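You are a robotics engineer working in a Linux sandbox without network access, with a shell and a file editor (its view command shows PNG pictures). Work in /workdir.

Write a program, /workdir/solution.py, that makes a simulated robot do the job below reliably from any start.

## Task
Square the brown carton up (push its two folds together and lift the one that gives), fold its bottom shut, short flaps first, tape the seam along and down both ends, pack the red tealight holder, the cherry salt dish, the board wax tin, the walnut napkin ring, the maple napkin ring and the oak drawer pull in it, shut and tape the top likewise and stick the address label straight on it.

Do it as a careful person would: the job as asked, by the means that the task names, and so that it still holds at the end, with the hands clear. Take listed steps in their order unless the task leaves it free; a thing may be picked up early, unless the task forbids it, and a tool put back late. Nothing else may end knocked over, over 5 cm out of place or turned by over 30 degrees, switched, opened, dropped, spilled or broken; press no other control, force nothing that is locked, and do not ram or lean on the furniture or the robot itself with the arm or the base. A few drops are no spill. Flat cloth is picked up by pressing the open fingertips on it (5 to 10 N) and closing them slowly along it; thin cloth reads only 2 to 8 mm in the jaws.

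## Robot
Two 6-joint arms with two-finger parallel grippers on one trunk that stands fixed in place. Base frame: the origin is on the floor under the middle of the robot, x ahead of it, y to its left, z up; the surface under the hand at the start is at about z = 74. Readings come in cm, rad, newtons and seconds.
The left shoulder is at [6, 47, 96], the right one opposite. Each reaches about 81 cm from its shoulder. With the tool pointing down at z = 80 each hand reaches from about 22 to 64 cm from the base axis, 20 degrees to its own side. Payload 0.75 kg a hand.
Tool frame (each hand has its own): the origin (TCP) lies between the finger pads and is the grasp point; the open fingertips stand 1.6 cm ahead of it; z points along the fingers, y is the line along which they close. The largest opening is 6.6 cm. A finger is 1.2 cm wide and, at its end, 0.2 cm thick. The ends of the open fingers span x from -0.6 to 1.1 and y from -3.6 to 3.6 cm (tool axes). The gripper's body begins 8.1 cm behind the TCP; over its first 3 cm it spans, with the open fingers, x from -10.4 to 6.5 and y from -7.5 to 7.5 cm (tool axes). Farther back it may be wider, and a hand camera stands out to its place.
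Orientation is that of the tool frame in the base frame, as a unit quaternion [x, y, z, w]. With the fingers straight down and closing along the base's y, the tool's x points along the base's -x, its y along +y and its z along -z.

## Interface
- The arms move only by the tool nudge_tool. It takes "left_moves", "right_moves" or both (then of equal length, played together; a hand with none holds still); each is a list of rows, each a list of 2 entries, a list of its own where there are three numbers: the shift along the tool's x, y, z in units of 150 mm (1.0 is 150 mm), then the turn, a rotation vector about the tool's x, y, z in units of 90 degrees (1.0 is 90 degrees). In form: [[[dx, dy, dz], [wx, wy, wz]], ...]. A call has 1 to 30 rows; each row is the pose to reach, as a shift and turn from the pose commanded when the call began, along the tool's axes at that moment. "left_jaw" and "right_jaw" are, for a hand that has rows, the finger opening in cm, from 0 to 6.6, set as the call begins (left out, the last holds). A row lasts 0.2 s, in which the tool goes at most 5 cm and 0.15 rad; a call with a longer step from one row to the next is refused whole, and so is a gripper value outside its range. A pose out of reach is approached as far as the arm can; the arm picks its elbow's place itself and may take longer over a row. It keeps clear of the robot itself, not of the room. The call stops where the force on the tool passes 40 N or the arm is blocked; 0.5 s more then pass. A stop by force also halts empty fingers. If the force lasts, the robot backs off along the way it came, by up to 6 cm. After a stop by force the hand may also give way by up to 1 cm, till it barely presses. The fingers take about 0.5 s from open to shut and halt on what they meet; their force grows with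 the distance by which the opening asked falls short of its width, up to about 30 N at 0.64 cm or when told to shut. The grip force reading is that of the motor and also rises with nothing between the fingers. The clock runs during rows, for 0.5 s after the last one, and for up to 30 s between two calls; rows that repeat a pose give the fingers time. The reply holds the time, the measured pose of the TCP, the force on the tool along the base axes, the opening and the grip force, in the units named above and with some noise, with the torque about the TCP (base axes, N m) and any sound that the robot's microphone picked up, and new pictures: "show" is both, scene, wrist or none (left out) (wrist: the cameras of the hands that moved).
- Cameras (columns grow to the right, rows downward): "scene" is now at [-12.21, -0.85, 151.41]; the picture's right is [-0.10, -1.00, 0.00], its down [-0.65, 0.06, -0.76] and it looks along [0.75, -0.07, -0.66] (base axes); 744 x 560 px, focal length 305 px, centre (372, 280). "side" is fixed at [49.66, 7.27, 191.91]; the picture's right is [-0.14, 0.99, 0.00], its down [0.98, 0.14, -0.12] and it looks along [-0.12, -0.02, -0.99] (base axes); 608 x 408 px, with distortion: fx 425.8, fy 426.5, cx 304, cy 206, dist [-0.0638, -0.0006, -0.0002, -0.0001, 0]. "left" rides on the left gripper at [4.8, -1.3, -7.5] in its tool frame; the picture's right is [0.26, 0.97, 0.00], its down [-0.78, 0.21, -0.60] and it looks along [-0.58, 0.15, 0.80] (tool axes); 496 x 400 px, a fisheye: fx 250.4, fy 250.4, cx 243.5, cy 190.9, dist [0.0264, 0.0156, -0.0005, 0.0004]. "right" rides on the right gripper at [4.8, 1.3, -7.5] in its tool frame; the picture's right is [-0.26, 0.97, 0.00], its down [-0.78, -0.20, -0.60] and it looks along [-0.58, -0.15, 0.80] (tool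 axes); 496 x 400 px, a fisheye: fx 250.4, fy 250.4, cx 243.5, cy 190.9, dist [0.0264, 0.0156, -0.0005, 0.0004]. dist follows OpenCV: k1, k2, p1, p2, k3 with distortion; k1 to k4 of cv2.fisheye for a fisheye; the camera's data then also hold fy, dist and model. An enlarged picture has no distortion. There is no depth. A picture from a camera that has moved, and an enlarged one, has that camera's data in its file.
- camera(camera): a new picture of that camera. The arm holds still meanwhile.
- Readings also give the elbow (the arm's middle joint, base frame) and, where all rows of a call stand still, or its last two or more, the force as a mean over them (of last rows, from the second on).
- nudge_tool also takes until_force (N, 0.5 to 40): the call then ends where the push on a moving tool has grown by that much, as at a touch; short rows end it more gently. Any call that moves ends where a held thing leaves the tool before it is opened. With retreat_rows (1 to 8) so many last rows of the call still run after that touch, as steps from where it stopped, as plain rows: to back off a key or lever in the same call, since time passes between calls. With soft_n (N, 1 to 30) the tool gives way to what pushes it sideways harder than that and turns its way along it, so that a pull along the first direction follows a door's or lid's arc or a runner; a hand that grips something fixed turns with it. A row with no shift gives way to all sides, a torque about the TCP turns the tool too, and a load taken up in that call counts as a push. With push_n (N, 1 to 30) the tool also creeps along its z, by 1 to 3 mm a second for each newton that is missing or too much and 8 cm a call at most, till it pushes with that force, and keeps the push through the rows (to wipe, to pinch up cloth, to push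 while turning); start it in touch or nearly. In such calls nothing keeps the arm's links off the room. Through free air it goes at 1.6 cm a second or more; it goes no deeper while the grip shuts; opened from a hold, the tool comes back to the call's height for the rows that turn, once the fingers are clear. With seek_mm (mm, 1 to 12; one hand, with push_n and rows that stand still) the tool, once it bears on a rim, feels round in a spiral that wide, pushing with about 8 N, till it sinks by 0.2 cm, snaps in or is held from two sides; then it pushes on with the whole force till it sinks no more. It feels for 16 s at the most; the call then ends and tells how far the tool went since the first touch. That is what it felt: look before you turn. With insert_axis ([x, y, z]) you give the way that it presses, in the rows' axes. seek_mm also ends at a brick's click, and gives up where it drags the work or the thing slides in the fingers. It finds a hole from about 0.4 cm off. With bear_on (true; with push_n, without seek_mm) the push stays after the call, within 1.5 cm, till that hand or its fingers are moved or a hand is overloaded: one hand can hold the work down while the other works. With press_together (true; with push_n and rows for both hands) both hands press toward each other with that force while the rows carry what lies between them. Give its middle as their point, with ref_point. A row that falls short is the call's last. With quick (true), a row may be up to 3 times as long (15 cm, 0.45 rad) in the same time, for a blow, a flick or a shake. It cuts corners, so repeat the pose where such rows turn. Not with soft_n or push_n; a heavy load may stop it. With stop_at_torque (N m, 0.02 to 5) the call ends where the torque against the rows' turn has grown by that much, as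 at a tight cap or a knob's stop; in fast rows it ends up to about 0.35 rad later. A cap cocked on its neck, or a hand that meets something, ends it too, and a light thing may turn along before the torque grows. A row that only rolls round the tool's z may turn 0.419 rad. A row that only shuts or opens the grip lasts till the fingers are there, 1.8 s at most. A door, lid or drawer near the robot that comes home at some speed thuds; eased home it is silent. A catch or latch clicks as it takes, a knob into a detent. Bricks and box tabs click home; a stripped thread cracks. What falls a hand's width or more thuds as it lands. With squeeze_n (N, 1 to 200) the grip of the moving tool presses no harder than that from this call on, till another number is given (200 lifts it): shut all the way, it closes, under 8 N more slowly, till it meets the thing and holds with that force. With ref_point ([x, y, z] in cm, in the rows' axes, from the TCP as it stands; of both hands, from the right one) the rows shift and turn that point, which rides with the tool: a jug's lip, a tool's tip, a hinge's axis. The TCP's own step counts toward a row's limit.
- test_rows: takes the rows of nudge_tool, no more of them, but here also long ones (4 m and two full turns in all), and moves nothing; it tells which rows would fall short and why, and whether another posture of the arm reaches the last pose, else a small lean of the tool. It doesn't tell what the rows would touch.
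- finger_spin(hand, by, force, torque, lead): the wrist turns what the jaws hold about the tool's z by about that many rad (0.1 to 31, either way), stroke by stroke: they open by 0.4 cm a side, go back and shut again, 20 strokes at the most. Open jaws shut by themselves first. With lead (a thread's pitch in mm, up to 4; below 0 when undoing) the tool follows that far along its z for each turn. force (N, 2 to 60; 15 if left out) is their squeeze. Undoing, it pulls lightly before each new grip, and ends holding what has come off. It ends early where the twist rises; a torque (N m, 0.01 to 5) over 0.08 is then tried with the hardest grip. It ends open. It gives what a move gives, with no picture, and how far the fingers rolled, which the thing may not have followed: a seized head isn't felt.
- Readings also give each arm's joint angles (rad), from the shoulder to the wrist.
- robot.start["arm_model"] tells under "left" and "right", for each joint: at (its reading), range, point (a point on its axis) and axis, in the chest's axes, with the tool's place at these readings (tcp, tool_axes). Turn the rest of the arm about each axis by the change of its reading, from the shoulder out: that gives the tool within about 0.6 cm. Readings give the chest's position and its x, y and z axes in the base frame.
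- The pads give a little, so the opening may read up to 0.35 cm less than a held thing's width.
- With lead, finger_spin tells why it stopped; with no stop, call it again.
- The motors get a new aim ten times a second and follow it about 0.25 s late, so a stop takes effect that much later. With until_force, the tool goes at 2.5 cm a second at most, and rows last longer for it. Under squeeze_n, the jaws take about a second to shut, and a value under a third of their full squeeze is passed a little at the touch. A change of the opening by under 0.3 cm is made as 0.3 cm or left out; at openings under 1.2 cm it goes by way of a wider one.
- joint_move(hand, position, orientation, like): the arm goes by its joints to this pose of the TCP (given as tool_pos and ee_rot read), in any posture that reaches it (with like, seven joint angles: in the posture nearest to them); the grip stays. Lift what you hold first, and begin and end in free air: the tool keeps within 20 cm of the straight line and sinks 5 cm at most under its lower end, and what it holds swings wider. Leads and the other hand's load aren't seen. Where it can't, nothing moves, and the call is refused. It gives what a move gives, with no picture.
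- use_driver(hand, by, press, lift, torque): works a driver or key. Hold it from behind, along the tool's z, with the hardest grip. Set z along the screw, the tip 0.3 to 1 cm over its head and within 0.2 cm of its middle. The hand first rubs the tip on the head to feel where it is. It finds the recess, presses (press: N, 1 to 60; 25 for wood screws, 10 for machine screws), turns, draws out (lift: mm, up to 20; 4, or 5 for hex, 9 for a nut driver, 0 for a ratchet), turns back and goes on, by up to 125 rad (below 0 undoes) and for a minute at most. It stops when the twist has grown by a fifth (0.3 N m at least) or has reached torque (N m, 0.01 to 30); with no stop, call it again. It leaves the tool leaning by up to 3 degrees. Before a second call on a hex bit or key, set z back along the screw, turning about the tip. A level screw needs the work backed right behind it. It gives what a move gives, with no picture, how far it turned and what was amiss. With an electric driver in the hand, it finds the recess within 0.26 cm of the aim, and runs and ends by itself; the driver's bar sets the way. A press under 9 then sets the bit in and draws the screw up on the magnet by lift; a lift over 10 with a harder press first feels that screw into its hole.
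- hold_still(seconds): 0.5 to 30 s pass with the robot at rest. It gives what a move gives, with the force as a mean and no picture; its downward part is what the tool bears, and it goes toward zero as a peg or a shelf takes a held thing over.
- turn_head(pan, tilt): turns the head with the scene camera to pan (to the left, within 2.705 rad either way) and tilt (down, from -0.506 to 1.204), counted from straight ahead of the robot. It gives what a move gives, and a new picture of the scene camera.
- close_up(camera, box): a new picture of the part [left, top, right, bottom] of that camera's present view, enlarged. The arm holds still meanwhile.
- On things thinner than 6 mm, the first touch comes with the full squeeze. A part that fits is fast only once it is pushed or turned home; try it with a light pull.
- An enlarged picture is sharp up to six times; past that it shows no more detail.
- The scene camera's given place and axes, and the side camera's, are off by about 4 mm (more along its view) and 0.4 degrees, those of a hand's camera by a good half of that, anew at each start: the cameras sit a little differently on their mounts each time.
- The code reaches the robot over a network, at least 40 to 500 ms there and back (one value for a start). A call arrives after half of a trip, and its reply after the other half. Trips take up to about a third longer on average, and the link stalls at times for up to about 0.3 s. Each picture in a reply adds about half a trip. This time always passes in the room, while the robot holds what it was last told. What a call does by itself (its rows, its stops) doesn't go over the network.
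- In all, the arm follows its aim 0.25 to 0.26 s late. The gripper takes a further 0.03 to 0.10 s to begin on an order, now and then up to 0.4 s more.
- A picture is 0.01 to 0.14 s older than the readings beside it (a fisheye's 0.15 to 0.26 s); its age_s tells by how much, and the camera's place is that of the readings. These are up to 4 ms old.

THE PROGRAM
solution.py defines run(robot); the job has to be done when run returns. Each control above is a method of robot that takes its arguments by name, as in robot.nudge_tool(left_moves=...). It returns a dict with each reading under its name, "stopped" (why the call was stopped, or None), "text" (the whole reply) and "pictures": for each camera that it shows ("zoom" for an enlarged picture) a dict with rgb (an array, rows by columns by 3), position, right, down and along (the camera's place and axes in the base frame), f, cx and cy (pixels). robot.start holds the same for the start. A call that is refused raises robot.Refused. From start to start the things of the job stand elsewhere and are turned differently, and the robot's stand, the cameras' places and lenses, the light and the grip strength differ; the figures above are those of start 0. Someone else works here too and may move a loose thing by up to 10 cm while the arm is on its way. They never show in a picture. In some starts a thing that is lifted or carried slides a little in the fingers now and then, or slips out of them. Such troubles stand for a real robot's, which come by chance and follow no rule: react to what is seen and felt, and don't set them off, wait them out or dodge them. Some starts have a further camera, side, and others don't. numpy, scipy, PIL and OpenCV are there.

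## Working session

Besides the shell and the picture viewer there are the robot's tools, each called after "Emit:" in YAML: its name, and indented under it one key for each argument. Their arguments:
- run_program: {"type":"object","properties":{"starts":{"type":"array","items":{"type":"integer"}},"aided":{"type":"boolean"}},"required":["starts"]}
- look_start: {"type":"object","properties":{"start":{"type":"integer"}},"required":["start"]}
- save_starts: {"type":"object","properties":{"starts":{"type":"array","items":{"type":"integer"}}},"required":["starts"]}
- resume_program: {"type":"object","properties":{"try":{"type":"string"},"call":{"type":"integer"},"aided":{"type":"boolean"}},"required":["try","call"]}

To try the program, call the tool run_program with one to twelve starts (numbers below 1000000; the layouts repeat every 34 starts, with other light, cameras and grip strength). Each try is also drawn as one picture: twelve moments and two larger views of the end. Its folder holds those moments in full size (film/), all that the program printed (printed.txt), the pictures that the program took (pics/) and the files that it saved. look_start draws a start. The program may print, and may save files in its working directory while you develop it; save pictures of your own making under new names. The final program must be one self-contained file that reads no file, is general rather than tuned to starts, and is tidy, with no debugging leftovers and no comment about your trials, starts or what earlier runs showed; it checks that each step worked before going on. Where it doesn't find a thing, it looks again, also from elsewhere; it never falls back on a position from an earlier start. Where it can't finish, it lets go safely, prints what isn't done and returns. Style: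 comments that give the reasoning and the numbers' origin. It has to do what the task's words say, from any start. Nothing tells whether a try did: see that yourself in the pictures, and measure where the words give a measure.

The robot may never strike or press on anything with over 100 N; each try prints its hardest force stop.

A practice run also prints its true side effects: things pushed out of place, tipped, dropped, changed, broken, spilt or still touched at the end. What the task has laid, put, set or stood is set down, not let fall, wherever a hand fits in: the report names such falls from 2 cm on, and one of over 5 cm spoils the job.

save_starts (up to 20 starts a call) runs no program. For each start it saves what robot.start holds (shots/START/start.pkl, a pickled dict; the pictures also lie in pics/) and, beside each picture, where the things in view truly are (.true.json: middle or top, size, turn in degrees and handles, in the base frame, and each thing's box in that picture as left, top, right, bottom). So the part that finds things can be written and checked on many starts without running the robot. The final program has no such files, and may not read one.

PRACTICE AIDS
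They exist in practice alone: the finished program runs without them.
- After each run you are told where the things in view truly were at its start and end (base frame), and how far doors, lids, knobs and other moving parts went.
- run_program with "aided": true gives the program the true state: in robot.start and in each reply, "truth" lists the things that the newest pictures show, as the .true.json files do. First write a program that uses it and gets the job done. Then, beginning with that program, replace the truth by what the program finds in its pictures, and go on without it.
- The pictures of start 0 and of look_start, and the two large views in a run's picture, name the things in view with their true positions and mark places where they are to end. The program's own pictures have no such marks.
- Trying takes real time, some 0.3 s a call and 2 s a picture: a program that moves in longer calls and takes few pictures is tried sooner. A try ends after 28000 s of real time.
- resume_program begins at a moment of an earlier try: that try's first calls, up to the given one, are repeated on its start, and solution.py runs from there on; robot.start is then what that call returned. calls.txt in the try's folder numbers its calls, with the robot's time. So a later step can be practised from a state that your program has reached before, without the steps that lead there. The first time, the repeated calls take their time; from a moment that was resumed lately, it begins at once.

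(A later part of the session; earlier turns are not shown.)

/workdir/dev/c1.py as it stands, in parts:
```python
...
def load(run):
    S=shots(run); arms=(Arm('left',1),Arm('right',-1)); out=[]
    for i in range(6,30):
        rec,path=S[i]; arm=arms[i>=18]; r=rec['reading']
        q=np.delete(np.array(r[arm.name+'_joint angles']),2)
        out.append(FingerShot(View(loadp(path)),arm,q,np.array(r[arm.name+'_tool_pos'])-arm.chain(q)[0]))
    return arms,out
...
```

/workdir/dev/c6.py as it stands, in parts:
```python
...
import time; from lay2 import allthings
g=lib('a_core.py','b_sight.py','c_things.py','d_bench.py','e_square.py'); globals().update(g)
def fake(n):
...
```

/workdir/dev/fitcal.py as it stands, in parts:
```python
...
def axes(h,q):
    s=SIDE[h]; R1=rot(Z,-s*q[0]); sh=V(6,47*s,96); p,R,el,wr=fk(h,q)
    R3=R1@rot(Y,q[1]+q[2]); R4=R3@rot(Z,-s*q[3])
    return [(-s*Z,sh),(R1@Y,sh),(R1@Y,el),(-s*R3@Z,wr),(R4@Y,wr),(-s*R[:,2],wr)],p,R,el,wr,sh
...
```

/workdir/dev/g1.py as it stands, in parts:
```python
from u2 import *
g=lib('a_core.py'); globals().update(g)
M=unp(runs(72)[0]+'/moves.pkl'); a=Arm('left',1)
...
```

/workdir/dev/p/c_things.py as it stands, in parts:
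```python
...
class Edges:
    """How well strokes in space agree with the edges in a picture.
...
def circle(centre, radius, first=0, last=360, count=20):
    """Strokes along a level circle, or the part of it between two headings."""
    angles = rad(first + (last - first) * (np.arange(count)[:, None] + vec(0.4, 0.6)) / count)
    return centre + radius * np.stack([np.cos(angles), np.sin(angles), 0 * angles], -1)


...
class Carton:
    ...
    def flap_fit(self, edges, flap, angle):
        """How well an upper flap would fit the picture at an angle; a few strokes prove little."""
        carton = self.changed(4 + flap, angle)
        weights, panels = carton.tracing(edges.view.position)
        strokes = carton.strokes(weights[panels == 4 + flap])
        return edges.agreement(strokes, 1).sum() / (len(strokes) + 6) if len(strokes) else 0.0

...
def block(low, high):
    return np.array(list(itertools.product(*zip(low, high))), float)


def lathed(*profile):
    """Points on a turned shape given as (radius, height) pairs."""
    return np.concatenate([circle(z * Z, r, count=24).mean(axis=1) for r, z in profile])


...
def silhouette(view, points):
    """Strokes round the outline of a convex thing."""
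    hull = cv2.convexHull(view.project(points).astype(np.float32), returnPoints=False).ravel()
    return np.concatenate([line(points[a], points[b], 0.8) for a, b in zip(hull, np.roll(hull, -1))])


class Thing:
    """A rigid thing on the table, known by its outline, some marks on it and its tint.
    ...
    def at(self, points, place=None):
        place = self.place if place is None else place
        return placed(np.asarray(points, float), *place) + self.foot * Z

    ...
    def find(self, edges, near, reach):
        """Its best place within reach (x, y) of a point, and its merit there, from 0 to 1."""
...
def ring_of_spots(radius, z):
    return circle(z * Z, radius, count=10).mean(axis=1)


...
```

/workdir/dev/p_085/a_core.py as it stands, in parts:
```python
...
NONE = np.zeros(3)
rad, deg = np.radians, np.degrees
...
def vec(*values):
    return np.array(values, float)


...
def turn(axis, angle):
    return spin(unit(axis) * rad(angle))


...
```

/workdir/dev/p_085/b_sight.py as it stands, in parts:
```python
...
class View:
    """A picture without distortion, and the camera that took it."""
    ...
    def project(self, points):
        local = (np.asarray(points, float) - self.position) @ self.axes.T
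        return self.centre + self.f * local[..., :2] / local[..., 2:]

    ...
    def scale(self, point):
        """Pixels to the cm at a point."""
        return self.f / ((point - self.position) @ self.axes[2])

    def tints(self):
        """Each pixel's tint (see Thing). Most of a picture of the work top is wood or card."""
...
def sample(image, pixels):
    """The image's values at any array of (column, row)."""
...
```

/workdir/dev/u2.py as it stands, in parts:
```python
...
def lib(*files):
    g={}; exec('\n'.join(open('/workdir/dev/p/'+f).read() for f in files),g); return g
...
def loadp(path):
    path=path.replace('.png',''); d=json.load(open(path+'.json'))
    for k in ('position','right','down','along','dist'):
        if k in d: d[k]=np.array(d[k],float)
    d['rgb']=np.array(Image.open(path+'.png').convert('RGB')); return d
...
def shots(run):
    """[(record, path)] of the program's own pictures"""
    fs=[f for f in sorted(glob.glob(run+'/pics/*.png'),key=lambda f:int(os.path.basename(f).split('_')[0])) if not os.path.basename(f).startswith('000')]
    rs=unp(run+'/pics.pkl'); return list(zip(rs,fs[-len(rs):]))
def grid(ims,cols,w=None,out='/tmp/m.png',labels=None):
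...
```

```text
truly, at the end (base frame, cm): brown carton middle [32.7, -7.5, 79.2], turned 148.0 degrees; red tealight holder middle [39.2, 3.7, 76.2], turned -118.0 degrees; brown carton inside top [37.0, -0.6, 74.8], turned 148.0 degrees; cherry salt dish middle [35.9, -4.5, 76.0], turned -101.0 degrees; board wax tin middle [32.5, 6.2, 75.9], turned 36.0 degrees; walnut napkin ring middle [46.3, -2.3, 76.2], turned -79.0 degrees; maple napkin ring middle [42.7, -8.0, 76.2], turned -110.0 degrees; oak drawer pull middle [27.7, 1.2, 76.5], turned -46.0 degrees; address label middle [34.7, -3.8, 84.5], turned 58.0 degrees; red tape gun middle [42.9, -36.8, 76.9], turned 0.0 degrees; label feeder middle [53.0, -51.0, 77.7], turned -90.0 degrees; order board middle [55.4, 29.3, 74.6], turned -91.0 degrees
truly, parts that move: brown carton left bottom flap turns from 90 (shut) to 0 (open) degrees: 0 at the start, 0 to 149.3 on the way, 89.7 at the end; brown carton front bottom flap turns from 90 (shut) to 0 (open) degrees: 0 at the start, -4.6 to 90.5 on the way, 90 at the end; brown carton back bottom flap turns from 90 (shut) to 0 (open) degrees: 0 at the start, -6.6 to 90.5 on the way, 90 at the end; brown carton left wall turns from 90 (shut) to 0 (open) degrees: 2 at the start, 2 to 135 on the way, 89.9 at the end; brown carton back wall turns from 90 (shut) to 0 (open) degrees: 178 at the start, 45 to 178 on the way, 90.1 at the end; brown carton left top flap turns from 90 (shut) to 0 (open) degrees: 0 at the start, 0 to 141.1 on the way, 89.9 at the end; brown carton front top flap turns from 90 (shut) to 0 (open) degrees: 0 at the start, -87 to 90.3 on the way, 90.2 at the end; brown carton back top flap turns from 90 (shut) to 0 (open) degrees: 0 at the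 start, -86.3 to 90.3 on the way, 90.1 at the end
The carton is packed, taped and labelled.

start 20: the program ran to its end; ended at 1419 s after 653 calls; force stops 0; side effects: none; picture: runs/087_start20/film.png
truly, at the start (base frame, cm): brown carton middle [44.9, -8.3, 74.2], turned -101.0 degrees; red tealight holder middle [43.9, 26.4, 76.9], turned 71.0 degrees; brown carton inside top [40.6, -7.5, 82.3], turned -101.0 degrees; cherry salt dish middle [63.2, 29.2, 76.7], turned 71.0 degrees; board wax tin middle [46.7, 34.7, 76.3], turned 71.0 degrees; walnut napkin ring middle [60.4, 20.8, 76.7], turned 71.0 degrees; maple napkin ring middle [55.0, 31.9, 76.7], turned 71.0 degrees; oak drawer pull middle [52.1, 23.6, 76.9], turned 71.0 degrees; address label middle [50.9, -58.1, 81.5], turned -119.0 degrees; brown carton left bottom flap middle [36.9, -3.7, 74.8], turned to 0.0 degrees (shut 90.0, open 0.0); brown carton front bottom flap middle [36.0, -6.6, 74.2], turned to 0.0 degrees (shut 90.0, open 0.0); brown carton left wall middle [45.5, -5.3, 74.8], turned to 2.0 degrees (shut 90.0, open 0.0); brown carton back bottom flap middle [33.0, -22.3, 75.1], turned to 0.0 degrees (shut 90.0, open 0.0); brown carton back wall middle [41.9, -24.0, 75.1], turned to 178.0 degrees (shut 90.0, open 0.0); brown carton left top flap middle [54.1, -7.0, 74.8], turned to 0.0 degrees (shut 90.0, open 0.0); brown carton front top flap middle [53.9, -10.0, 74.2], turned to 0.0 degrees (shut 90.0, open 0.0)
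truly, at the end (base frame, cm): brown carton middle [31.9, -8.0, 79.2], turned 152.0 degrees; red tealight holder middle [37.2, 2.8, 76.2], turned 64.0 degrees; brown carton inside top [35.7, -0.7, 74.8], turned 152.0 degrees; cherry salt dish middle [35.0, -5.2, 76.0], turned 76.0 degrees; board wax tin middle [31.1, 5.5, 75.9], turned 73.0 degrees; walnut napkin ring middle [45.0, -1.9, 76.2], turned 122.0 degrees; maple napkin ring middle [41.9, -7.9, 76.2], turned 77.0 degrees; oak drawer pull middle [26.4, 0.5, 76.5], turned 130.0 degrees; address label middle [34.0, -4.5, 84.5], turned 62.0 degrees; red tape gun middle [44.0, -43.2, 76.9], turned -1.0 degrees; label feeder middle [53.8, -59.7, 77.7], turned -119.0 degrees; order board middle [53.6, 27.8, 74.6], turned 71.0 degrees
truly, parts that move: brown carton left bottom flap turns from 90 (shut) to 0 (open) degrees: 0 at the start, 0 to 148.3 on the way, 89.7 at the end; brown carton front bottom flap turns from 90 (shut) to 0 (open) degrees: 0 at the start, -4.1 to 90.5 on the way, 90 at the end; brown carton left wall turns from 90 (shut) to 0 (open) degrees: 2 at the start, 2 to 135 on the way, 90.6 at the end; brown carton back bottom flap turns from 90 (shut) to 0 (open) degrees: 0 at the start, -6.5 to 90.5 on the way, 90 at the end; brown carton back wall turns from 90 (shut) to 0 (open) degrees: 178 at the start, 45 to 178 on the way, 89.4 at the end; brown carton left top flap turns from 90 (shut) to 0 (open) degrees: 0 at the start, 0 to 140.5 on the way, 89.8 at the end; brown carton front top flap turns from 90 (shut) to 0 (open) degrees: 0 at the start, -87.9 to 90.3 on the way, 90 at the end; brown carton back top flap turns from 90 (shut) to 0 (open) degrees: 0 at the start, -87.2 to 90.3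 on the way, 89 at the end
Trouble with shutting and taping its bottom: tape is missing on the far end and the seam.
Trouble with packing the red tealight holder: stopped in row 5 (left hand): the held thing left the tool; the commanded pose is now the measured one.
Trouble with shutting and taping its top: tape is missing on the far end and the seam.
Trouble with shutting and taping its top: tape is missing on the far end and the seam.
The carton is packed, taped and labelled.

start 23: the program ran to its end; ended at 1021 s after 425 calls; force stops 0; side effects: none; picture: runs/087_start23/film.png
truly, at the start (base frame, cm): brown carton middle [38.2, -0.6, 74.2], turned -1.0 degrees; red tealight holder middle [54.5, 32.3, 76.9], turned -120.0 degrees; brown carton inside top [38.1, -5.1, 82.3], turned -1.0 degrees; cherry salt dish middle [35.1, 33.3, 76.7], turned -120.0 degrees; board wax tin middle [50.1, 24.6, 76.3], turned -120.0 degrees; walnut napkin ring middle [39.5, 41.0, 76.7], turned -120.0 degrees; maple napkin ring middle [42.6, 29.0, 76.7], turned -120.0 degrees; oak drawer pull middle [47.0, 36.6, 76.9], turned -120.0 degrees; address label middle [56.0, -54.4, 81.5], turned -101.0 degrees; brown carton left bottom flap middle [35.0, -9.3, 74.8], turned to 0.0 degrees (shut 90.0, open 0.0); brown carton left wall middle [35.1, -0.6, 74.8], turned to 2.0 degrees (shut 90.0, open 0.0); brown carton front bottom flap middle [38.0, -9.8, 74.2], turned to 0.0 degrees (shut 90.0, open 0.0); brown carton left top flap middle [35.3, 8.2, 74.8], turned to 0.0 degrees (shut 90.0, open 0.0); brown carton front top flap middle [38.3, 8.5, 74.2], turned to 0.0 degrees (shut 90.0, open 0.0); order board middle [44.8, 32.8, 74.6], turned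 -120.0 degrees; brown carton back bottom flap middle [54.0, -10.1, 75.1], turned to 0.0 degrees (shut 90.0, open 0.0)
truly, at the end (base frame, cm): brown carton middle [32.3, -8.0, 79.2], turned 151.0 degrees; red tealight holder middle [37.7, 3.6, 76.2], turned -114.0 degrees; brown carton inside top [36.2, -0.8, 74.8], turned 151.0 degrees; cherry salt dish middle [34.9, -5.4, 76.0], turned -99.0 degrees; board wax tin middle [31.7, 5.6, 75.9], turned -149.0 degrees; walnut napkin ring middle [45.5, -2.0, 76.2], turned -106.0 degrees; maple napkin ring middle [42.2, -7.9, 76.2], turned -149.0 degrees; oak drawer pull middle [26.9, 0.7, 76.5], turned -124.0 degrees; address label middle [34.2, -4.4, 84.5], turned 61.0 degrees; red tape gun middle [44.3, -37.6, 76.9], turned -2.0 degrees; order board middle [44.8, 32.8, 74.6], turned -120.0 degrees; label feeder middle [59.2, -55.1, 77.7], turned -101.0 degrees
truly, parts that move: brown carton left bottom flap turns from 90 (shut) to 0 (open) degrees: 0 at the start, 0 to 152.5 on the way, 89.7 at the end; brown carton left wall turns from 90 (shut) to 0 (open) degrees: 2 at the start, 2 to 135 on the way, 90.4 at the end; brown carton front bottom flap turns from 90 (shut) to 0 (open) degrees: 0 at the start, -3.9 to 90.5 on the way, 90 at the end; brown carton left top flap turns from 90 (shut) to 0 (open) degrees: 0 at the start, 0 to 140.5 on the way, 90 at the end; brown carton front top flap turns from 90 (shut) to 0 (open) degrees: 0 at the start, -86.6 to 90.3 on the way, 90.2 at the end; brown carton back bottom flap turns from 90 (shut) to 0 (open) degrees: 0 at the start, -5.4 to 90.5 on the way, 90 at the end; brown carton back top flap turns from 90 (shut) to 0 (open) degrees: 0 at the start, -85.8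 to 90.3 on the way, 90.2 at the end; brown carton back wall turns from 90 (shut) to 0 (open) degrees: 178 at the start, 45 to 178 on the way, 89.6 at the end
The carton is packed, taped and labelled.

start 26: the program ran to its end; ended at 928 s after 407 calls; force stops 0; side effects: none; picture: runs/087_start26/film.png
truly, at the start (base frame, cm): brown carton middle [47.0, 4.2, 74.2], turned -84.0 degrees; red tealight holder middle [51.6, 27.1, 76.9], turned 100.0 degrees; brown carton inside top [42.5, 3.7, 82.3], turned -84.0 degrees; cherry salt dish middle [67.2, 38.7, 76.7], turned 100.0 degrees; board wax tin middle [50.1, 35.8, 76.3], turned 100.0 degrees; walnut napkin ring middle [68.7, 30.0, 76.7], turned 100.0 degrees; maple napkin ring middle [58.7, 37.2, 76.7], turned 100.0 degrees; oak drawer pull middle [60.1, 28.6, 76.9], turned 100.0 degrees; address label middle [55.6, -47.8, 81.5], turned -76.0 degrees; order board middle [59.4, 32.9, 74.6], turned 100.0 degrees; brown carton back bottom flap middle [39.7, -12.7, 75.1], turned to 0.0 degrees (shut 90.0, open 0.0); brown carton front bottom flap middle [37.9, 3.2, 74.2], turned to 0.0 degrees (shut 90.0, open 0.0); brown carton left bottom flap middle [38.0, 6.2, 74.8], turned to 0.0 degrees (shut 90.0, open 0.0); brown carton left wall middle [46.6, 7.2, 74.8], turned to 2.0 degrees (shut 90.0, open 0.0); brown carton back wall middle [48.8, -11.7, 75.1], turned to 178.0 degrees (shut 90.0, open 0.0); brown carton left top flap middle [55.3, 8.2, 74.8], turned to 0.0 degrees (shut 90.0, open 0.0)
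truly, at the end (base frame, cm): brown carton middle [36.2, -6.7, 79.2], turned 148.0 degrees; red tealight holder middle [42.3, 4.6, 76.2], turned 60.0 degrees; brown carton inside top [40.6, 0.2, 74.8], turned 148.0 degrees; cherry salt dish middle [39.5, -4.1, 76.0], turned 97.0 degrees; board wax tin middle [36.5, 7.0, 75.9], turned 97.0 degrees; walnut napkin ring middle [49.8, -1.6, 76.2], turned 96.0 degrees; maple napkin ring middle [46.1, -7.3, 76.2], turned 99.0 degrees; oak drawer pull middle [31.4, 2.3, 76.5], turned -169.0 degrees; address label middle [38.2, -3.3, 84.5], turned 60.0 degrees; label feeder middle [58.8, -47.0, 77.7], turned -76.0 degrees; red tape gun middle [53.6, -27.9, 76.9], turned -8.0 degrees
truly, parts that move: brown carton back bottom flap turns from 90 (shut) to 0 (open) degrees: 0 at the start, -5 to 90.3 on the way, 90 at the end; brown carton front bottom flap turns from 90 (shut) to 0 (open) degrees: 0 at the start, -5.7 to 90.3 on the way, 90 at the end; brown carton left bottom flap turns from 90 (shut) to 0 (open) degrees: 0 at the start, 0 to 153.4 on the way, 89.7 at the end; brown carton left wall turns from 90 (shut) to 0 (open) degrees: 2 at the start, 2 to 135 on the way, 90.4 at the end; brown carton back wall turns from 90 (shut) to 0 (open) degrees: 178 at the start, 45 to 178 on the way, 89.6 at the end; brown carton left top flap turns from 90 (shut) to 0 (open) degrees: 0 at the start, 0 to 140.7 on the way, 89.9 at the end; brown carton front top flap turns from 90 (shut) to 0 (open) degrees: 0 at the start, -84.7 to 90.3 on the way, 90.2 at the end; brown carton right bottom flap turns from 90 (shut) to 0 (open) degrees: -0 at the start, -0 to 142.5 on the way, 89.8 at the end
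The carton is packed, taped and labelled.

start 28: the program ran to its end; ended at 898 s after 413 calls; force stops 0; side effects: none; picture: runs/087_start28/film.png
truly, at the start (base frame, cm): brown carton middle [48.7, -5.6, 74.2], turned -75.0 degrees; red tealight holder middle [59.7, 16.5, 76.9], turned 179.0 degrees; brown carton inside top [44.4, -6.7, 82.3], turned -75.0 degrees; cherry salt dish middle [51.2, 34.0, 76.7], turned 179.0 degrees; board wax tin middle [50.9, 16.6, 76.3], turned 179.0 degrees; walnut napkin ring middle [60.0, 33.9, 76.7], turned 179.0 degrees; maple napkin ring middle [51.1, 25.3, 76.7], turned 179.0 degrees; oak drawer pull middle [59.9, 25.2, 76.9], turned 179.0 degrees; address label middle [53.0, -61.7, 81.5], turned -58.0 degrees; brown carton left bottom flap middle [39.5, -4.9, 74.8], turned to 0.0 degrees (shut 90.0, open 0.0); brown carton front bottom flap middle [39.9, -7.9, 74.2], turned to 0.0 degrees (shut 90.0, open 0.0); brown carton left wall middle [48.0, -2.6, 74.8], turned to 2.0 degrees (shut 90.0, open 0.0); brown carton back bottom flap middle [44.0, -23.4, 75.1], turned to 0.0 degrees (shut 90.0, open 0.0); brown carton back wall middle [52.9, -21.0, 75.1], turned to 178.0 degrees (shut 90.0, open 0.0); brown carton left top flap middle [56.4, -0.4, 74.8], turned to 0.0 degrees (shut 90.0, open 0.0); brown carton front top flap middle [57.6, -3.2, 74.2], turned to 0.0 degrees (shut 90.0, open 0.0)
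truly, at the end (base frame, cm): brown carton middle [33.1, -7.2, 79.2], turned 148.0 degrees; red tealight holder middle [39.1, 4.2, 76.2], turned 153.0 degrees; cherry salt dish middle [36.1, -4.4, 76.0], turned 176.0 degrees; board wax tin middle [32.9, 6.5, 75.9], turned 107.0 degrees; walnut napkin ring middle [46.5, -1.8, 76.2], turned 177.0 degrees; maple napkin ring middle [42.7, -7.4, 76.2], turned -178.0 degrees; oak drawer pull middle [28.0, 1.5, 76.5], turned -98.0 degrees; address label middle [35.0, -3.8, 84.5], turned 59.0 degrees; red tape gun middle [50.3, -39.4, 76.9], turned -8.0 degrees; label feeder middle [55.8, -59.9, 77.7], turned -58.0 degrees
truly, parts that move: brown carton left bottom flap turns from 90 (shut) to 0 (open) degrees: 0 at the start, 0 to 154.6 on the way, 89.7 at the end; brown carton front bottom flap turns from 90 (shut) to 0 (open) degrees: 0 at the start, -7 to 90.3 on the way, 90 at the end; brown carton left wall turns from 90 (shut) to 0 (open) degrees: 2 at the start, 2 to 135 on the way, 89.3 at the end; brown carton back bottom flap turns from 90 (shut) to 0 (open) degrees: 0 at the start, -7.2 to 90.4 on the way, 90 at the end; brown carton back wall turns from 90 (shut) to 0 (open) degrees: 178 at the start, 45 to 178 on the way, 90.7 at the end; brown carton left top flap turns from 90 (shut) to 0 (open) degrees: 0 at the start, 0 to 138.7 on the way, 89.9 at the end; brown carton front top flap turns from 90 (shut) to 0 (open) degrees: 0 at the start, -86.5 to 90.3 on the way, 90.2 at the end; brown carton right bottom flap turns from 90 (shut) to 0 (open) degrees: -0 at the start, -0 to 157.3 on the way, 89.8 at the end
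The carton is packed, taped and labelled.

start 29: the program ran to its end; ended at 914 s after 437 calls; force stops 0; side effects: none; picture: runs/087_start29/film.png
truly, at the start (base frame, cm): brown carton middle [42.1, -6.0, 74.2], turned -94.0 degrees; red tealight holder middle [46.5, 29.6, 76.9], turned 4.0 degrees; brown carton inside top [37.6, -5.6, 82.3], turned -94.0 degrees; cherry salt dish middle [56.5, 12.8, 76.7], turned 4.0 degrees; board wax tin middle [55.3, 30.2, 76.3], turned 4.0 degrees; walnut napkin ring middle [47.7, 12.2, 76.7], turned 4.0 degrees; maple napkin ring middle [55.9, 21.5, 76.7], turned 4.0 degrees; oak drawer pull middle [47.1, 20.9, 76.9], turned 4.0 degrees; address label middle [54.9, -59.1, 81.5], turned -98.0 degrees; brown carton back bottom flap middle [31.7, -21.2, 75.1], turned to 0.0 degrees (shut 90.0, open 0.0); brown carton front bottom flap middle [33.0, -5.3, 74.2], turned to 0.0 degrees (shut 90.0, open 0.0); brown carton left bottom flap middle [33.6, -2.3, 74.8], turned to 0.0 degrees (shut 90.0, open 0.0); brown carton back wall middle [40.8, -21.9, 75.1], turned to 178.0 degrees (shut 90.0, open 0.0); brown carton left wall middle [42.3, -3.0, 74.8], turned to 2.0 degrees (shut 90.0, open 0.0); brown carton back top flap middle [50.0, -22.6, 75.1], turned to 0.0 degrees (shut 90.0, open 0.0); brown carton front top flap middle [51.2, -6.7, 74.2], turned to 0.0 degrees (shut 90.0, open 0.0)
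truly, at the end (base frame, cm): brown carton middle [30.9, -7.8, 79.2], turned 151.0 degrees; red tealight holder middle [36.2, 3.3, 76.2], turned 62.0 degrees; brown carton inside top [34.9, -0.7, 74.8], turned 151.0 degrees; cherry salt dish middle [34.1, -4.8, 76.0], turned 52.0 degrees; board wax tin middle [30.7, 5.6, 75.9], turned 46.0 degrees; walnut napkin ring middle [44.2, -2.0, 76.2], turned 96.0 degrees; maple napkin ring middle [40.9, -7.9, 76.2], turned -14.0 degrees; oak drawer pull middle [25.6, 0.7, 76.5], turned -45.0 degrees; address label middle [32.8, -4.2, 84.5], turned 62.0 degrees; red tape gun middle [43.4, -41.7, 76.9], turned -11.0 degrees
truly, parts that move: brown carton back bottom flap turns from 90 (shut) to 0 (open) degrees: 0 at the start, -6.5 to 90.5 on the way, 90 at the end; brown carton front bottom flap turns from 90 (shut) to 0 (open) degrees: 0 at the start, -3.4 to 90.5 on the way, 90 at the end; brown carton left bottom flap turns from 90 (shut) to 0 (open) degrees: 0 at the start, 0 to 152 on the way, 89.7 at the end; brown carton back wall turns from 90 (shut) to 0 (open) degrees: 178 at the start, 45 to 178 on the way, 89.5 at the end; brown carton left wall turns from 90 (shut) to 0 (open) degrees: 2 at the start, 2 to 135 on the way, 90.5 at the end; brown carton back top flap turns from 90 (shut) to 0 (open) degrees: 0 at the start, -87.1 to 90.3 on the way, 90.2 at the end; brown carton front top flap turns from 90 (shut) to 0 (open) degrees: 0 at the start, -87.8 to 90.3 on the way, 90.2 at the end; brown carton left top flap turns from 90 (shut) to 0 (open) degrees: 0 at the start, 0 to 140.6 on the way, 89.9 at the end
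The carton is packed, taped and labelled.

start 31: the program ran to its end; ended at 1023 s after 423 calls; force stops 0; side effects: none; picture: runs/087_start31/film.png
truly, at the start (base frame, cm): brown carton middle [41.8, 6.8, 74.2], turned -85.0 degrees; red tealight holder middle [35.0, 27.9, 76.9], turned 109.0 degrees; brown carton inside top [37.4, 6.4, 82.3], turned -85.0 degrees; cherry salt dish middle [48.6, 41.9, 76.7], turned 109.0 degrees; board wax tin middle [32.1, 36.2, 76.3], turned 109.0 degrees; walnut napkin ring middle [51.5, 33.6, 76.7], turned 109.0 degrees; maple napkin ring middle [40.3, 39.1, 76.7], turned 109.0 degrees; oak drawer pull middle [43.3, 30.7, 76.9], turned 109.0 degrees; address label middle [47.7, -50.2, 81.5], turned -69.0 degrees; brown carton front bottom flap middle [32.7, 6.0, 74.2], turned to 0.0 degrees (shut 90.0, open 0.0); brown carton left bottom flap middle [32.8, 9.0, 74.8], turned to 0.0 degrees (shut 90.0, open 0.0); brown carton back bottom flap middle [34.1, -10.0, 75.1], turned to 0.0 degrees (shut 90.0, open 0.0); brown carton left wall middle [41.5, 9.8, 74.8], turned to 2.0 degrees (shut 90.0, open 0.0); brown carton back wall middle [43.2, -9.2, 75.1], turned to 178.0 degrees (shut 90.0, open 0.0); order board middle [41.8, 34.9, 74.6], turned 109.0 degrees; brown carton left top flap middle [50.2, 10.5, 74.8], turned to 0.0 degrees (shut 90.0, open 0.0)
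truly, at the end (base frame, cm): brown carton middle [33.0, -6.9, 79.2], turned 150.0 degrees; red tealight holder middle [38.5, 4.4, 76.2], turned 154.0 degrees; brown carton inside top [37.0, 0.2, 74.8], turned 150.0 degrees; cherry salt dish middle [35.6, -4.0, 76.0], turned 108.0 degrees; board wax tin middle [32.5, 6.6, 75.9], turned 110.0 degrees; walnut napkin ring middle [46.6, -0.4, 76.2], turned 77.0 degrees; maple napkin ring middle [43.0, -6.8, 76.2], turned 120.0 degrees; oak drawer pull middle [27.6, 1.7, 76.5], turned 118.0 degrees; address label middle [34.9, -3.4, 84.6], turned 63.0 degrees; order board middle [41.8, 34.9, 74.6], turned 109.0 degrees; label feeder middle [50.8, -49.0, 77.7], turned -68.0 degrees; red tape gun middle [43.6, -26.7, 76.9], turned -3.0 degrees
truly, parts that move: brown carton front bottom flap turns from 90 (shut) to 0 (open) degrees: 0 at the start, -5.5 to 90.4 on the way, 90 at the end; brown carton left bottom flap turns from 90 (shut) to 0 (open) degrees: 0 at the start, 0 to 149.9 on the way, 89.7 at the end; brown carton back bottom flap turns from 90 (shut) to 0 (open) degrees: 0 at the start, -6 to 90.4 on the way, 90 at the end; brown carton left wall turns from 90 (shut) to 0 (open) degrees: 2 at the start, 2 to 135 on the way, 89.7 at the end; brown carton back wall turns from 90 (shut) to 0 (open) degrees: 178 at the start, 45 to 178 on the way, 90.3 at the end; brown carton left top flap turns from 90 (shut) to 0 (open) degrees: 0 at the start, 0 to 140.5 on the way, 90 at the end; brown carton front top flap turns from 90 (shut) to 0 (open) degrees: 0 at the start, -85.5 to 90.3 on the way, 90.2 at the end; brown carton back top flap turns from 90 (shut) to 0 (open) degrees: 0 at the start, -86.4 to 90.3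 on the way, 90.2 at the end
The carton is packed, taped and labelled.

start 32: the program ran to its end; ended at 417 s after 205 calls; force stops 0; side effects: none; picture: runs/087_start32/film.png
truly, at the start (base frame, cm): brown carton middle [46.2, 12.3, 74.2], turned -99.0 degrees; red tealight holder middle [55.2, 43.6, 76.9], turned -84.0 degrees; brown carton inside top [41.8, 13.0, 82.3], turned -99.0 degrees; cherry salt dish middle [38.7, 33.2, 76.7], turned -84.0 degrees; board wax tin middle [56.0, 34.9, 76.3], turned -84.0 degrees; walnut napkin ring middle [37.9, 41.9, 76.7], turned -84.0 degrees; maple napkin ring middle [47.4, 34.0, 76.7], turned -84.0 degrees; oak drawer pull middle [46.5, 42.8, 76.9], turned -84.0 degrees; address label middle [47.8, -43.0, 81.5], turned -89.0 degrees; brown carton back bottom flap middle [34.6, -2.0, 75.1], turned to 0.0 degrees (shut 90.0, open 0.0); order board middle [47.0, 38.4, 74.6], turned -84.0 degrees; brown carton front bottom flap middle [37.2, 13.7, 74.2], turned to 0.0 degrees (shut 90.0, open 0.0); brown carton back wall middle [43.6, -3.5, 75.1], turned to 178.0 degrees (shut 90.0, open 0.0); brown carton left bottom flap middle [38.0, 16.6, 74.8], turned to 0.0 degrees (shut 90.0, open 0.0); brown carton left wall middle [46.7, 15.2, 74.8], turned to 2.0 degrees (shut 90.0, open 0.0); brown carton back top flap middle [52.6, -5.0, 75.1], turned to 0.0 degrees (shut 90.0, open 0.0)
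truly, at the end (base frame, cm): brown carton middle [31.3, -8.5, 87.1], turned -34.0 degrees; red tealight holder middle [55.2, 43.6, 76.9], turned -84.0 degrees; brown carton inside top [35.9, -1.7, 91.6], turned -34.0 degrees; cherry salt dish middle [38.7, 33.2, 76.7], turned -84.0 degrees; board wax tin middle [56.0, 34.9, 76.3], turned -84.0 degrees; walnut napkin ring middle [37.9, 41.9, 76.7], turned -84.0 degrees; maple napkin ring middle [47.4, 34.0, 76.7], turned -84.0 degrees; oak drawer pull middle [46.5, 42.8, 76.9], turned -84.0 degrees; address label middle [47.8, -43.0, 81.5], turned -89.0 degrees; order board middle [47.0, 38.4, 74.6], turned -84.0 degrees; label feeder middle [51.1, -42.9, 77.7], turned -89.0 degrees; brown carton front bottom flap middle [33.1, -5.8, 94.6], turned to 53.3 degrees (shut 90.0, open 0.0); brown carton left wall middle [26.7, 4.6, 87.1], turned to 89.3 degrees (shut 90.0, open 0.0); brown carton left bottom flap middle [30.0, 2.2, 91.9], turned to 88.8 degrees (shut 90.0, open 0.0); brown carton right bottom flap middle [41.8, -5.7, 91.7], turned to 92.4 degrees (shut 90.0, open 0.0); brown carton back bottom flap middle [38.8, 2.3, 94.6], turned to 53.3 degrees (shut 90.0, open 0.0)
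truly, parts that move: brown carton back bottom flap turns from 90 (shut) to 0 (open) degrees: 0 at the start, -5.5 to 90.4 on the way, 53.3 at the end; brown carton front bottom flap turns from 90 (shut) to 0 (open) degrees: 0 at the start, -2.8 to 90.4 on the way, 53.3 at the end; brown carton back wall turns from 90 (shut) to 0 (open) degrees: 178 at the start, 45 to 178 on the way, 90.7 at the end; brown carton left bottom flap turns from 90 (shut) to 0 (open) degrees: 0 at the start, 0 to 150.1 on the way, 88.8 at the end; brown carton left wall turns from 90 (shut) to 0 (open) degrees: 2 at the start, 2 to 135 on the way, 89.3 at the end; brown carton back top flap turns from 90 (shut) to 0 (open) degrees: 0 at the start, 0 to 0.1 on the way, 0.1 at the end; brown carton left top flap turns from 90 (shut) to 0 (open) degrees: 0 at the start, 0 to 0 on the way, 0 at the end; brown carton front top flap turns from 90 (shut) to 0 (open) degrees: 0 at the start, 0 to 1.8 on the way, 1.8 at the end
The tape gun has left the fingers before it was laid down.
Trouble with shutting and taping its bottom: stopped in row 4 (right hand): the held thing left the tool; the commanded pose is now the measured one.
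Trouble with shutting and taping its bottom: the tape gun can't be seen.
Trouble with shutting and taping its bottom: the tape gun can't be seen.
Trouble with shutting and taping its bottom: the tape gun can't be seen.
Not done: shutting and taping its bottom; turning it over; moving it within reach; opening its top; packing the red tealight holder; packing the cherry salt dish; packing the board wax tin; packing the walnut napkin ring; packing the maple napkin ring; packing the oak drawer pull; shutting and taping its top; putting the tape gun back; sticking the label on.

start 33: the program ran to its end; ended at 967 s after 406 calls; force stops 0; side effects: none; picture: runs/087_start33/film.png
truly, at the start (base frame, cm): brown carton middle [47.0, 6.0, 74.2], turned -90.0 degrees; red tealight holder middle [54.3, 29.5, 76.9], turned 115.0 degrees; brown carton inside top [42.5, 6.0, 82.3], turned -90.0 degrees; cherry salt dish middle [66.3, 44.8, 76.7], turned 115.0 degrees; board wax tin middle [50.5, 37.4, 76.3], turned 115.0 degrees; walnut napkin ring middle [70.0, 36.8, 76.7], turned 115.0 degrees; maple napkin ring middle [58.4, 41.1, 76.7], turned 115.0 degrees; oak drawer pull middle [62.1, 33.1, 76.9], turned 115.0 degrees; address label middle [54.7, -46.0, 81.5], turned -90.0 degrees; brown carton back bottom flap middle [37.9, -10.0, 75.1], turned to 0.0 degrees (shut 90.0, open 0.0); brown carton front bottom flap middle [37.9, 6.0, 74.2], turned to 0.0 degrees (shut 90.0, open 0.0); brown carton left bottom flap middle [38.3, 9.0, 74.8], turned to 0.0 degrees (shut 90.0, open 0.0); brown carton back wall middle [47.0, -10.0, 75.1], turned to 178.0 degrees (shut 90.0, open 0.0); brown carton left wall middle [47.0, 9.0, 74.8], turned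 to 2.0 degrees (shut 90.0, open 0.0); brown carton back top flap middle [56.1, -10.0, 75.1], turned to 0.0 degrees (shut 90.0, open 0.0); brown carton front top flap middle [56.1, 6.0, 74.2], turned to 0.0 degrees (shut 90.0, open 0.0)
truly, at the end (base frame, cm): brown carton middle [32.8, -7.6, 79.2], turned 151.0 degrees; red tealight holder middle [37.3, 3.2, 76.3], turned 152.0 degrees; brown carton inside top [36.7, -0.4, 74.8], turned 151.0 degrees; cherry salt dish middle [35.8, -4.5, 76.0], turned 117.0 degrees; board wax tin middle [32.4, 5.8, 75.9], turned 115.0 degrees; walnut napkin ring middle [46.1, -1.4, 76.2], turned 77.0 degrees; maple napkin ring middle [42.7, -7.6, 76.2], turned 109.0 degrees; oak drawer pull middle [27.3, 0.9, 76.5], turned -152.0 degrees; address label middle [34.6, -4.0, 84.5], turned 61.0 degrees; red tape gun middle [49.5, -30.4, 76.9], turned -2.0 degrees; label feeder middle [58.0, -46.0, 77.7], turned -90.0 degrees
truly, parts that move: brown carton back bottom flap turns from 90 (shut) to 0 (open) degrees: 0 at the start, -5.3 to 90.4 on the way, 90 at the end; brown carton front bottom flap turns from 90 (shut) to 0 (open) degrees: 0 at the start, -3.8 to 90.4 on the way, 90 at the end; brown carton left bottom flap turns from 90 (shut) to 0 (open) degrees: 0 at the start, 0 to 149.6 on the way, 89.7 at the end; brown carton back wall turns from 90 (shut) to 0 (open) degrees: 178 at the start, 45 to 178 on the way, 90.4 at the end; brown carton left wall turns from 90 (shut) to 0 (open) degrees: 2 at the start, 2 to 135 on the way, 89.6 at the end; brown carton back top flap turns from 90 (shut) to 0 (open) degrees: 0 at the start, -87.1 to 90.3 on the way, 90.2 at the end; brown carton front top flap turns from 90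 (shut) to 0 (open) degrees: 0 at the start, -86.3 to 90.3 on the way, 90.2 at the end; brown carton right bottom flap turns from 90 (shut) to 0 (open) degrees: -0 at the start, -0 to 157.5 on the way, 89.7 at the end
The carton is packed, taped and labelled.
```

```bash
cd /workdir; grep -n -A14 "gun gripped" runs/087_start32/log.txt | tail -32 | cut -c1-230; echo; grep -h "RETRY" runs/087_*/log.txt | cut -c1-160
```

```text
30:  [106] gun gripped: r lag -0.1,-0.1,-0.0 w 2.18 | C 35.8,-1.5,13.1 y-34 t90 w86
31-  [109] gun slid [ 53.2 -23.1   0.1] [49.3, -24.4, 76.9]: r lag -0.0,-0.2,0.2 w 4.96 | C 35.8,-1.5,13.1 y-34 t90 w86
32-  [111] seen 36.0,-1.5,-34.0,87.0 [ 2 -2  0 -1] fit 0.72 | C 35.8,-1.5,13.1 y-34 t90 w86 b l0 r-0 f0 b1
33-  [114] short -3: b l0 r2 f0 b1 | lag -0.1,0.1,0.1 0.4,-0.3,0.2 C 36.1,-1.7,13.2 y-34 t90 w86
34-  [115] short 10: b l12 r16 f0 b1 | lag 0.0,-0.0,0.0 -0.4,0.5,0.1 C 36.1,-1.6,13.2 y-33 t90 w94
35-  [116] short 35: b l36 r30 f-1 b-2 | lag -0.2,-0.0,-0.0 0.1,-0.1,0.1 C 35.8,-1.6,13.1 y-31 t90 w96
36-  [117] short 65: b l64 r63 f-3 b-3 | lag -0.3,-0.0,0.1 0.1,-0.1,0.0 C 35.8,-1.7,13.1 y-29 t90 w94
37-  [118] short 90: b l92 r90 f-2 b-2 | lag -0.3,0.0,-0.0 -0.4,0.3,0.1 C 35.8,-1.6,13.1 y-29 t90 w92
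38-  [119] short 115: b l115 r118 f-2 b-2 | lag -0.1,0.0,0.1 -0.7,0.4,-0.3 C 35.7,-1.7,13.1 y-29 t90 w92
39-  [120] short 138: b l137 r146 f-2 bnan | lag -0.2,0.0,0.1 -0.2,0.0,-0.3 C 35.6,-1.6,13.1 y-30 t90 w91
40-  [121] short 149: b l150 r156 fnan bnan | lag -0.2,-0.0,-0.0 -0.0,-0.2,-0.3 C 35.8,-1.8,13.2 y-31 t90 w88
41-  [124] short free: b l98 r98 f-1 b-1 | lag -0.0,-0.1,0.0 0.0,-0.3,0.1 C 36.2,-1.8,13.1 y-34 t90 w88
42-  [125] seen 36.0,-1.5,-34.0,87.0 [ 2 88  0 88] fit 0.52 | C 36.2,-1.8,13.1 y-34 t90 w88 b l98 r98 f-1 b-1
43-  flap 1 down 0.42 up 0.26
44-  flap 3 down 0.54 up 0.43
--
53:  [142] gun gripped: r lag 0.1,-0.0,-0.1 w 2.18 | C 36.0,-1.8,13.1 y-34 t90 w89
54-  [143] stands: roller 38.1,-7.3,-12.9 rigid 37.9,-7.0,-13.3 p48 lean 13 lag -0.0,0.0,0.0 w 2.18 M 0.26 H -2.9,0.2,-2.8  f90 b90 C 36.0,-1.8,13.1 y-34 
55-  [144] beside: roller 18.4,-17.4,-13.0 rigid 18.4,-17.2,-13.5 p46 lean 2 lag -0.1,-0.2,-0.3 w 2.18 M 0.38 H -3.0,0.1,-2.8  f90 b90 C 36.0,-1.8,13.1 y-34 
56-  gun in hand [-0.  -0.5  1.  -0.2] 0.73
57-  [147] (14.1, -5, 94, 0, 0): roller 13.8,-0.3,-5.2 rigid 13.6,-0.0,-5.4 p94 lean -0 lag -0.1,-0.1,-0.5 w 2.18 M -0.02 H -3.1,-0.3,-2.9  f90 b90 C 36.0,-1.8,13.1 y-34 
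58-  [148] stopped: stopped in row 4 (right hand): the held thing left the tool; the commanded pose is now the measured one
59-RETRY gun slipped 148
60-  spot tape gun 3.0 [ 49.   -8.9 239.6] 0.00
61-  spot tape gun 12.0 [ 58.5 -19.5 122. ] 0.00
62-  spot tape gun 26.0 [ 65.7 -35.    8.1] 0.12
63-  spot tape gun 12.0 [ 42.   -8.5 264.6] 0.00
64-RETRY [159] stopped in row 4 (right hand): the held thing left the tool; the commanded pose is now the measured one ['g', 'seal', 'run', 'lay_strip', 'roll']
65-[159] x | l tip=24.7,44.1,102.3 e=-0.3,0.1,-0.1 F=-2,0,-1 w=6.6 | r tip=24.9,-44.1,102.2 e=-0.1,-0.1,-0.2 F=2,0,1 w=6.6
66-C 35.9,-1.7,13.1 y-34 t90 w89 b l89 r92 f53 bnan
67-  [163] seen 35.8,-1.4,-34.3,90.0 [52 88 52 88] fit 0.62 | C 35.9,-1.7,13.1 y-34 t90 w89 b l89 r92 f53 b53

RETRY [188] tape is missing on the seam and the near end ['g', 'seal', 'run', 'inspect']
RETRY [182] tape is missing on the far end and the seam ['g', 'seal', 'run', 'inspect']
RETRY [298] stopped in row 5 (left hand): the held thing left the tool; the commanded pose is now the measured one ['g', 'pack', 'go', 'move', 'move']
RETRY [475] tape is missing on the far end and the seam ['g', 'seal', 'run', 'inspect']
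RETRY [544] tape is missing on the far end and the seam ['g', 'seal', 'run', 'inspect']
RETRY gun slipped 148
RETRY [159] stopped in row 4 (right hand): the held thing left the tool; the commanded pose is now the measured one ['g', 'seal', 'run', 'lay_strip', 'roll']
RETRY [170] the tape gun can't be seen ['g', 'seal', 'make_ready', 'slide_home', 'spot']
RETRY [181] the tape gun can't be seen ['g', 'seal', 'make_ready', 'slide_home', 'spot']
RETRY [192] the tape gun can't be seen ['g', 'seal', 'make_ready', 'slide_home', 'spot']
```

View /workdir/runs/087_start32/film.png

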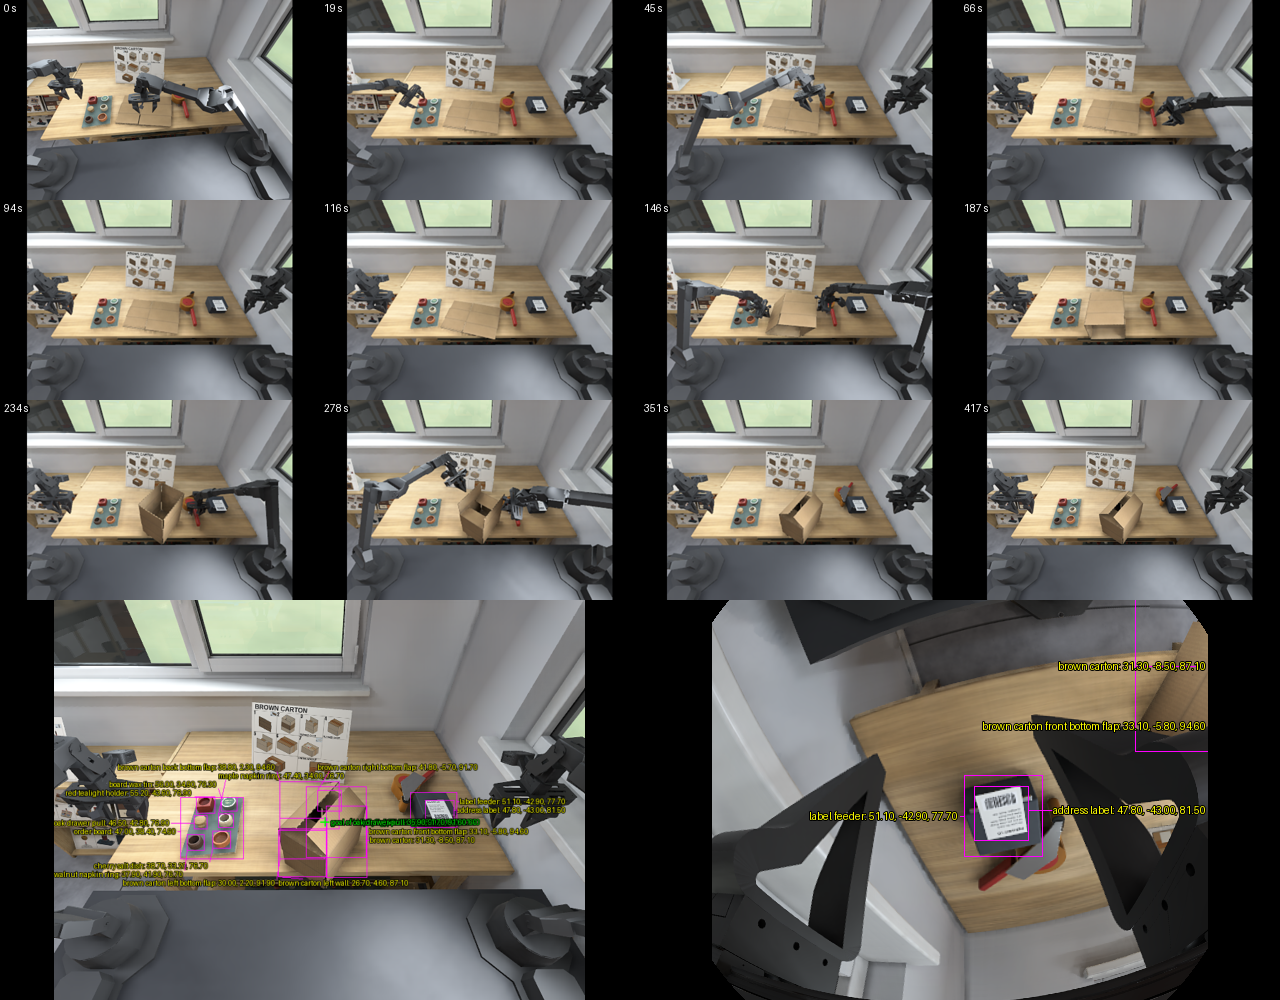

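```bash
cd /workdir/dev; export PYTHONPATH=.:$PYTHONPATH; cat > /tmp/f2.py <<'E'
from u2 import *
import time
g=lib('a_core.py','b_sight.py','c_things.py'); globals().update(g)
out=pickle.load(open('/tmp/fallen.pkl','rb'))
S=shots('/workdir/runs/087_start32')
for r,f in S[-5:]:
    d=loadp(f)
    if d['position'][2]>130 and d['f']<900: out.append(('087_start32',r['n'],f,S[-1][0]['truth']['red tape gun'])); print(out[-1])
def gun_axes(pitch, e):
    x = e * np.cos(rad(pitch)) - Z * np.sin(rad(pitch)); y = e * np.sin(rad(pitch)) + Z * np.cos(rad(pitch))
    return np.column_stack([x, y, np.cross(x, y)])
RED,ORANGE=(0.79,0.2,-0.8),(0.42,-0.55,-0.45)
class Fallen(Thing):
    def __init__(s,axes):
        parts=[lathed((5.4,.5),(5.4,5.3)),lathed((1.3,.4),(1.3,5.3))+vec(10.6,-6,0),block((-18.85,-3.7,1.7),(-6.2,-1.5,4.5))]
        s.lift=-(np.concatenate(parts)@axes[2]).min()*Z; s.axes=axes
        s.parts=[s.lying(p) for p in parts]
        spots=[*ring_of_spots(5,2.9),(10.6,-6,2),(10.6,-6,4)]+[(x,-2.6,3.1) for x in range(-18,-7,2)]
        Thing.__init__(s,'gun',np.concatenate(s.parts),np.zeros((0,2,3)),s.lying(spots),[ORANGE]*12+[RED]*6,[],360)
    def lying(s,p): return np.asarray(p,float)@s.axes.T+s.lift
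    def strokes(s,view,place): return np.concatenate([silhouette(view,s.at(p,place)) for p in s.parts])
L={'down':np.eye(3),'up':turn(X,180),'belly':gun_axes(-7,X),'head':gun_axes(130,X),'back':gun_axes(201,X)}
ims=[]
for run,n,f,t in out:
    v=View(loadp(f)); E=Edges(v); t0=time.time(); res={}
    near=vec(50,-32)
    for k,ax in L.items():
        T=Fallen(ax); res[k]=(T,)+T.find(E,near,(26,26))
    k=max(res,key=lambda k:res[k][2]); T,pl,m=res[k]
    print(run[-8:],k,pl.round(1),'H',T.at(T.lying((-12.5,-2.6,3.1)),pl).round(1),t['handles'],t['tilt'],{k:round(float(r[2]),2) for k,r in res.items()},f'{time.time()-t0:.0f}s', np.median(sample(v.tints(),v.project(T.at(T.spots,pl)))[:12],axis=0))
    c=v.project(T.at(NONE,pl)); s=v.scale(T.at(NONE,pl))*22; k2=400/(2*s)
    im=cv2.warpAffine(v.rgb,np.array([[k2,0,200-c[0]*k2],[0,k2,200-c[1]*k2]]),(400,400),flags=cv2.INTER_CUBIC).clip(0,255).astype(np.uint8)
    for q in v.project(T.strokes(v,pl).mean(1)): cv2.circle(im,tuple(((q-c)*k2+200).astype(int).tolist()),1,(0,255,255),-1)
    ims.append(im)
grid(ims,5,320,labels=[o[0][-8:] for o in out])
E
OMP_NUM_THREADS=1 python3 /tmp/f2.py
```

```text
('087_start32', 199, '/workdir/runs/087_start32/pics/238_zoom.png', {'name': 'red tape gun', 'centre': [52.3, -13.2, 100.7], 'size': [30.7, 12.5, 5.8], 'yaw': 146.0, 'tilt': 90, 'foot_top_z': [85.0, 116.5], 'handles': [[51.5, -12.6, 110.2]]})
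5_start3 up [ 46.4 -37.6 166.6] H [ 58.  -43.   76.2] [[58.2, -44.5, 76.2]] 176 {'down': 0.11, 'up': 0.21, 'belly': 0.08, 'head': 0.11, 'back': 0.11} 3s [ 0.25 -0.4  -0.36]
_start13 up [ 59.8 -21.2  62. ] H [ 51.6 -31.   76.2] [[51.8, -31.2, 76.1]] 176 {'down': 0.16, 'up': 0.2, 'belly': 0.16, 'head': 0.08, 'back': 0.13} 3s [-0.04  0.23 -0.12]
_start15 back [ 67.  -56.7 290.6] H [ 68.6 -69.6  77.3] [[69.4, -69.2, 77.2]] 90 {'down': 0.06, 'up': 0.05, 'belly': 0.08, 'head': 0.12, 'back': 0.18} 3s [ 0.24 -0.27 -0.56]
_start16 head [ 48.3 -31.3 357.2] H [ 54.2 -34.7  90.8] [[55.1, -35.0, 90.8]] 90 {'down': 0.14, 'up': 0.08, 'belly': 0.19, 'head': 0.31, 'back': 0.17} 3s [ 0.22 -0.35 -0.45]
_start18 up [ 42.5 -36.6 166.6] H [ 54.1 -42.   76.2] [[54.5, -42.0, 76.1]] 176 {'down': 0.1, 'up': 0.23, 'belly': 0.13, 'head': 0.12, 'back': 0.14} 3s [ 0.25 -0.41 -0.36]
_start23 up [ 58.2 -36.7  26.2] H [ 45.9 -39.9  76.2] [[44.9, -40.4, 76.1]] 175 {'down': 0.14, 'up': 0.33, 'belly': 0.19, 'head': 0.12, 'back': 0.13} 3s [ 0.16  0.13 -0.37]
_start25 back [ 52.2 -36.1 345.2] H [ 63.6 -42.3  77.3] [[64.0, -41.7, 77.2]] 90 {'down': 0.09, 'up': 0.1, 'belly': 0.11, 'head': 0.1, 'back': 0.31} 3s [ 0.22 -0.39 -0.45]
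_start26 back [ 64.3 -29.7 351.2] H [ 76.3 -34.7  77.3] [[77.2, -35.7, 77.2]] 90 {'down': 0.07, 'up': 0.12, 'belly': 0.09, 'head': 0.12, 'back': 0.22} 3s [ 0.23 -0.38 -0.53]
_start32 up [ 67.5 -36.2 136. ] H [ 74.7 -46.8  76.2] [[51.5, -12.6, 110.2]] 90 {'down': 0.09, 'up': 0.19, 'belly': 0.11, 'head': 0.09, 'back': 0.07} 3s [ 0.22 -0.17 -0.34]
```

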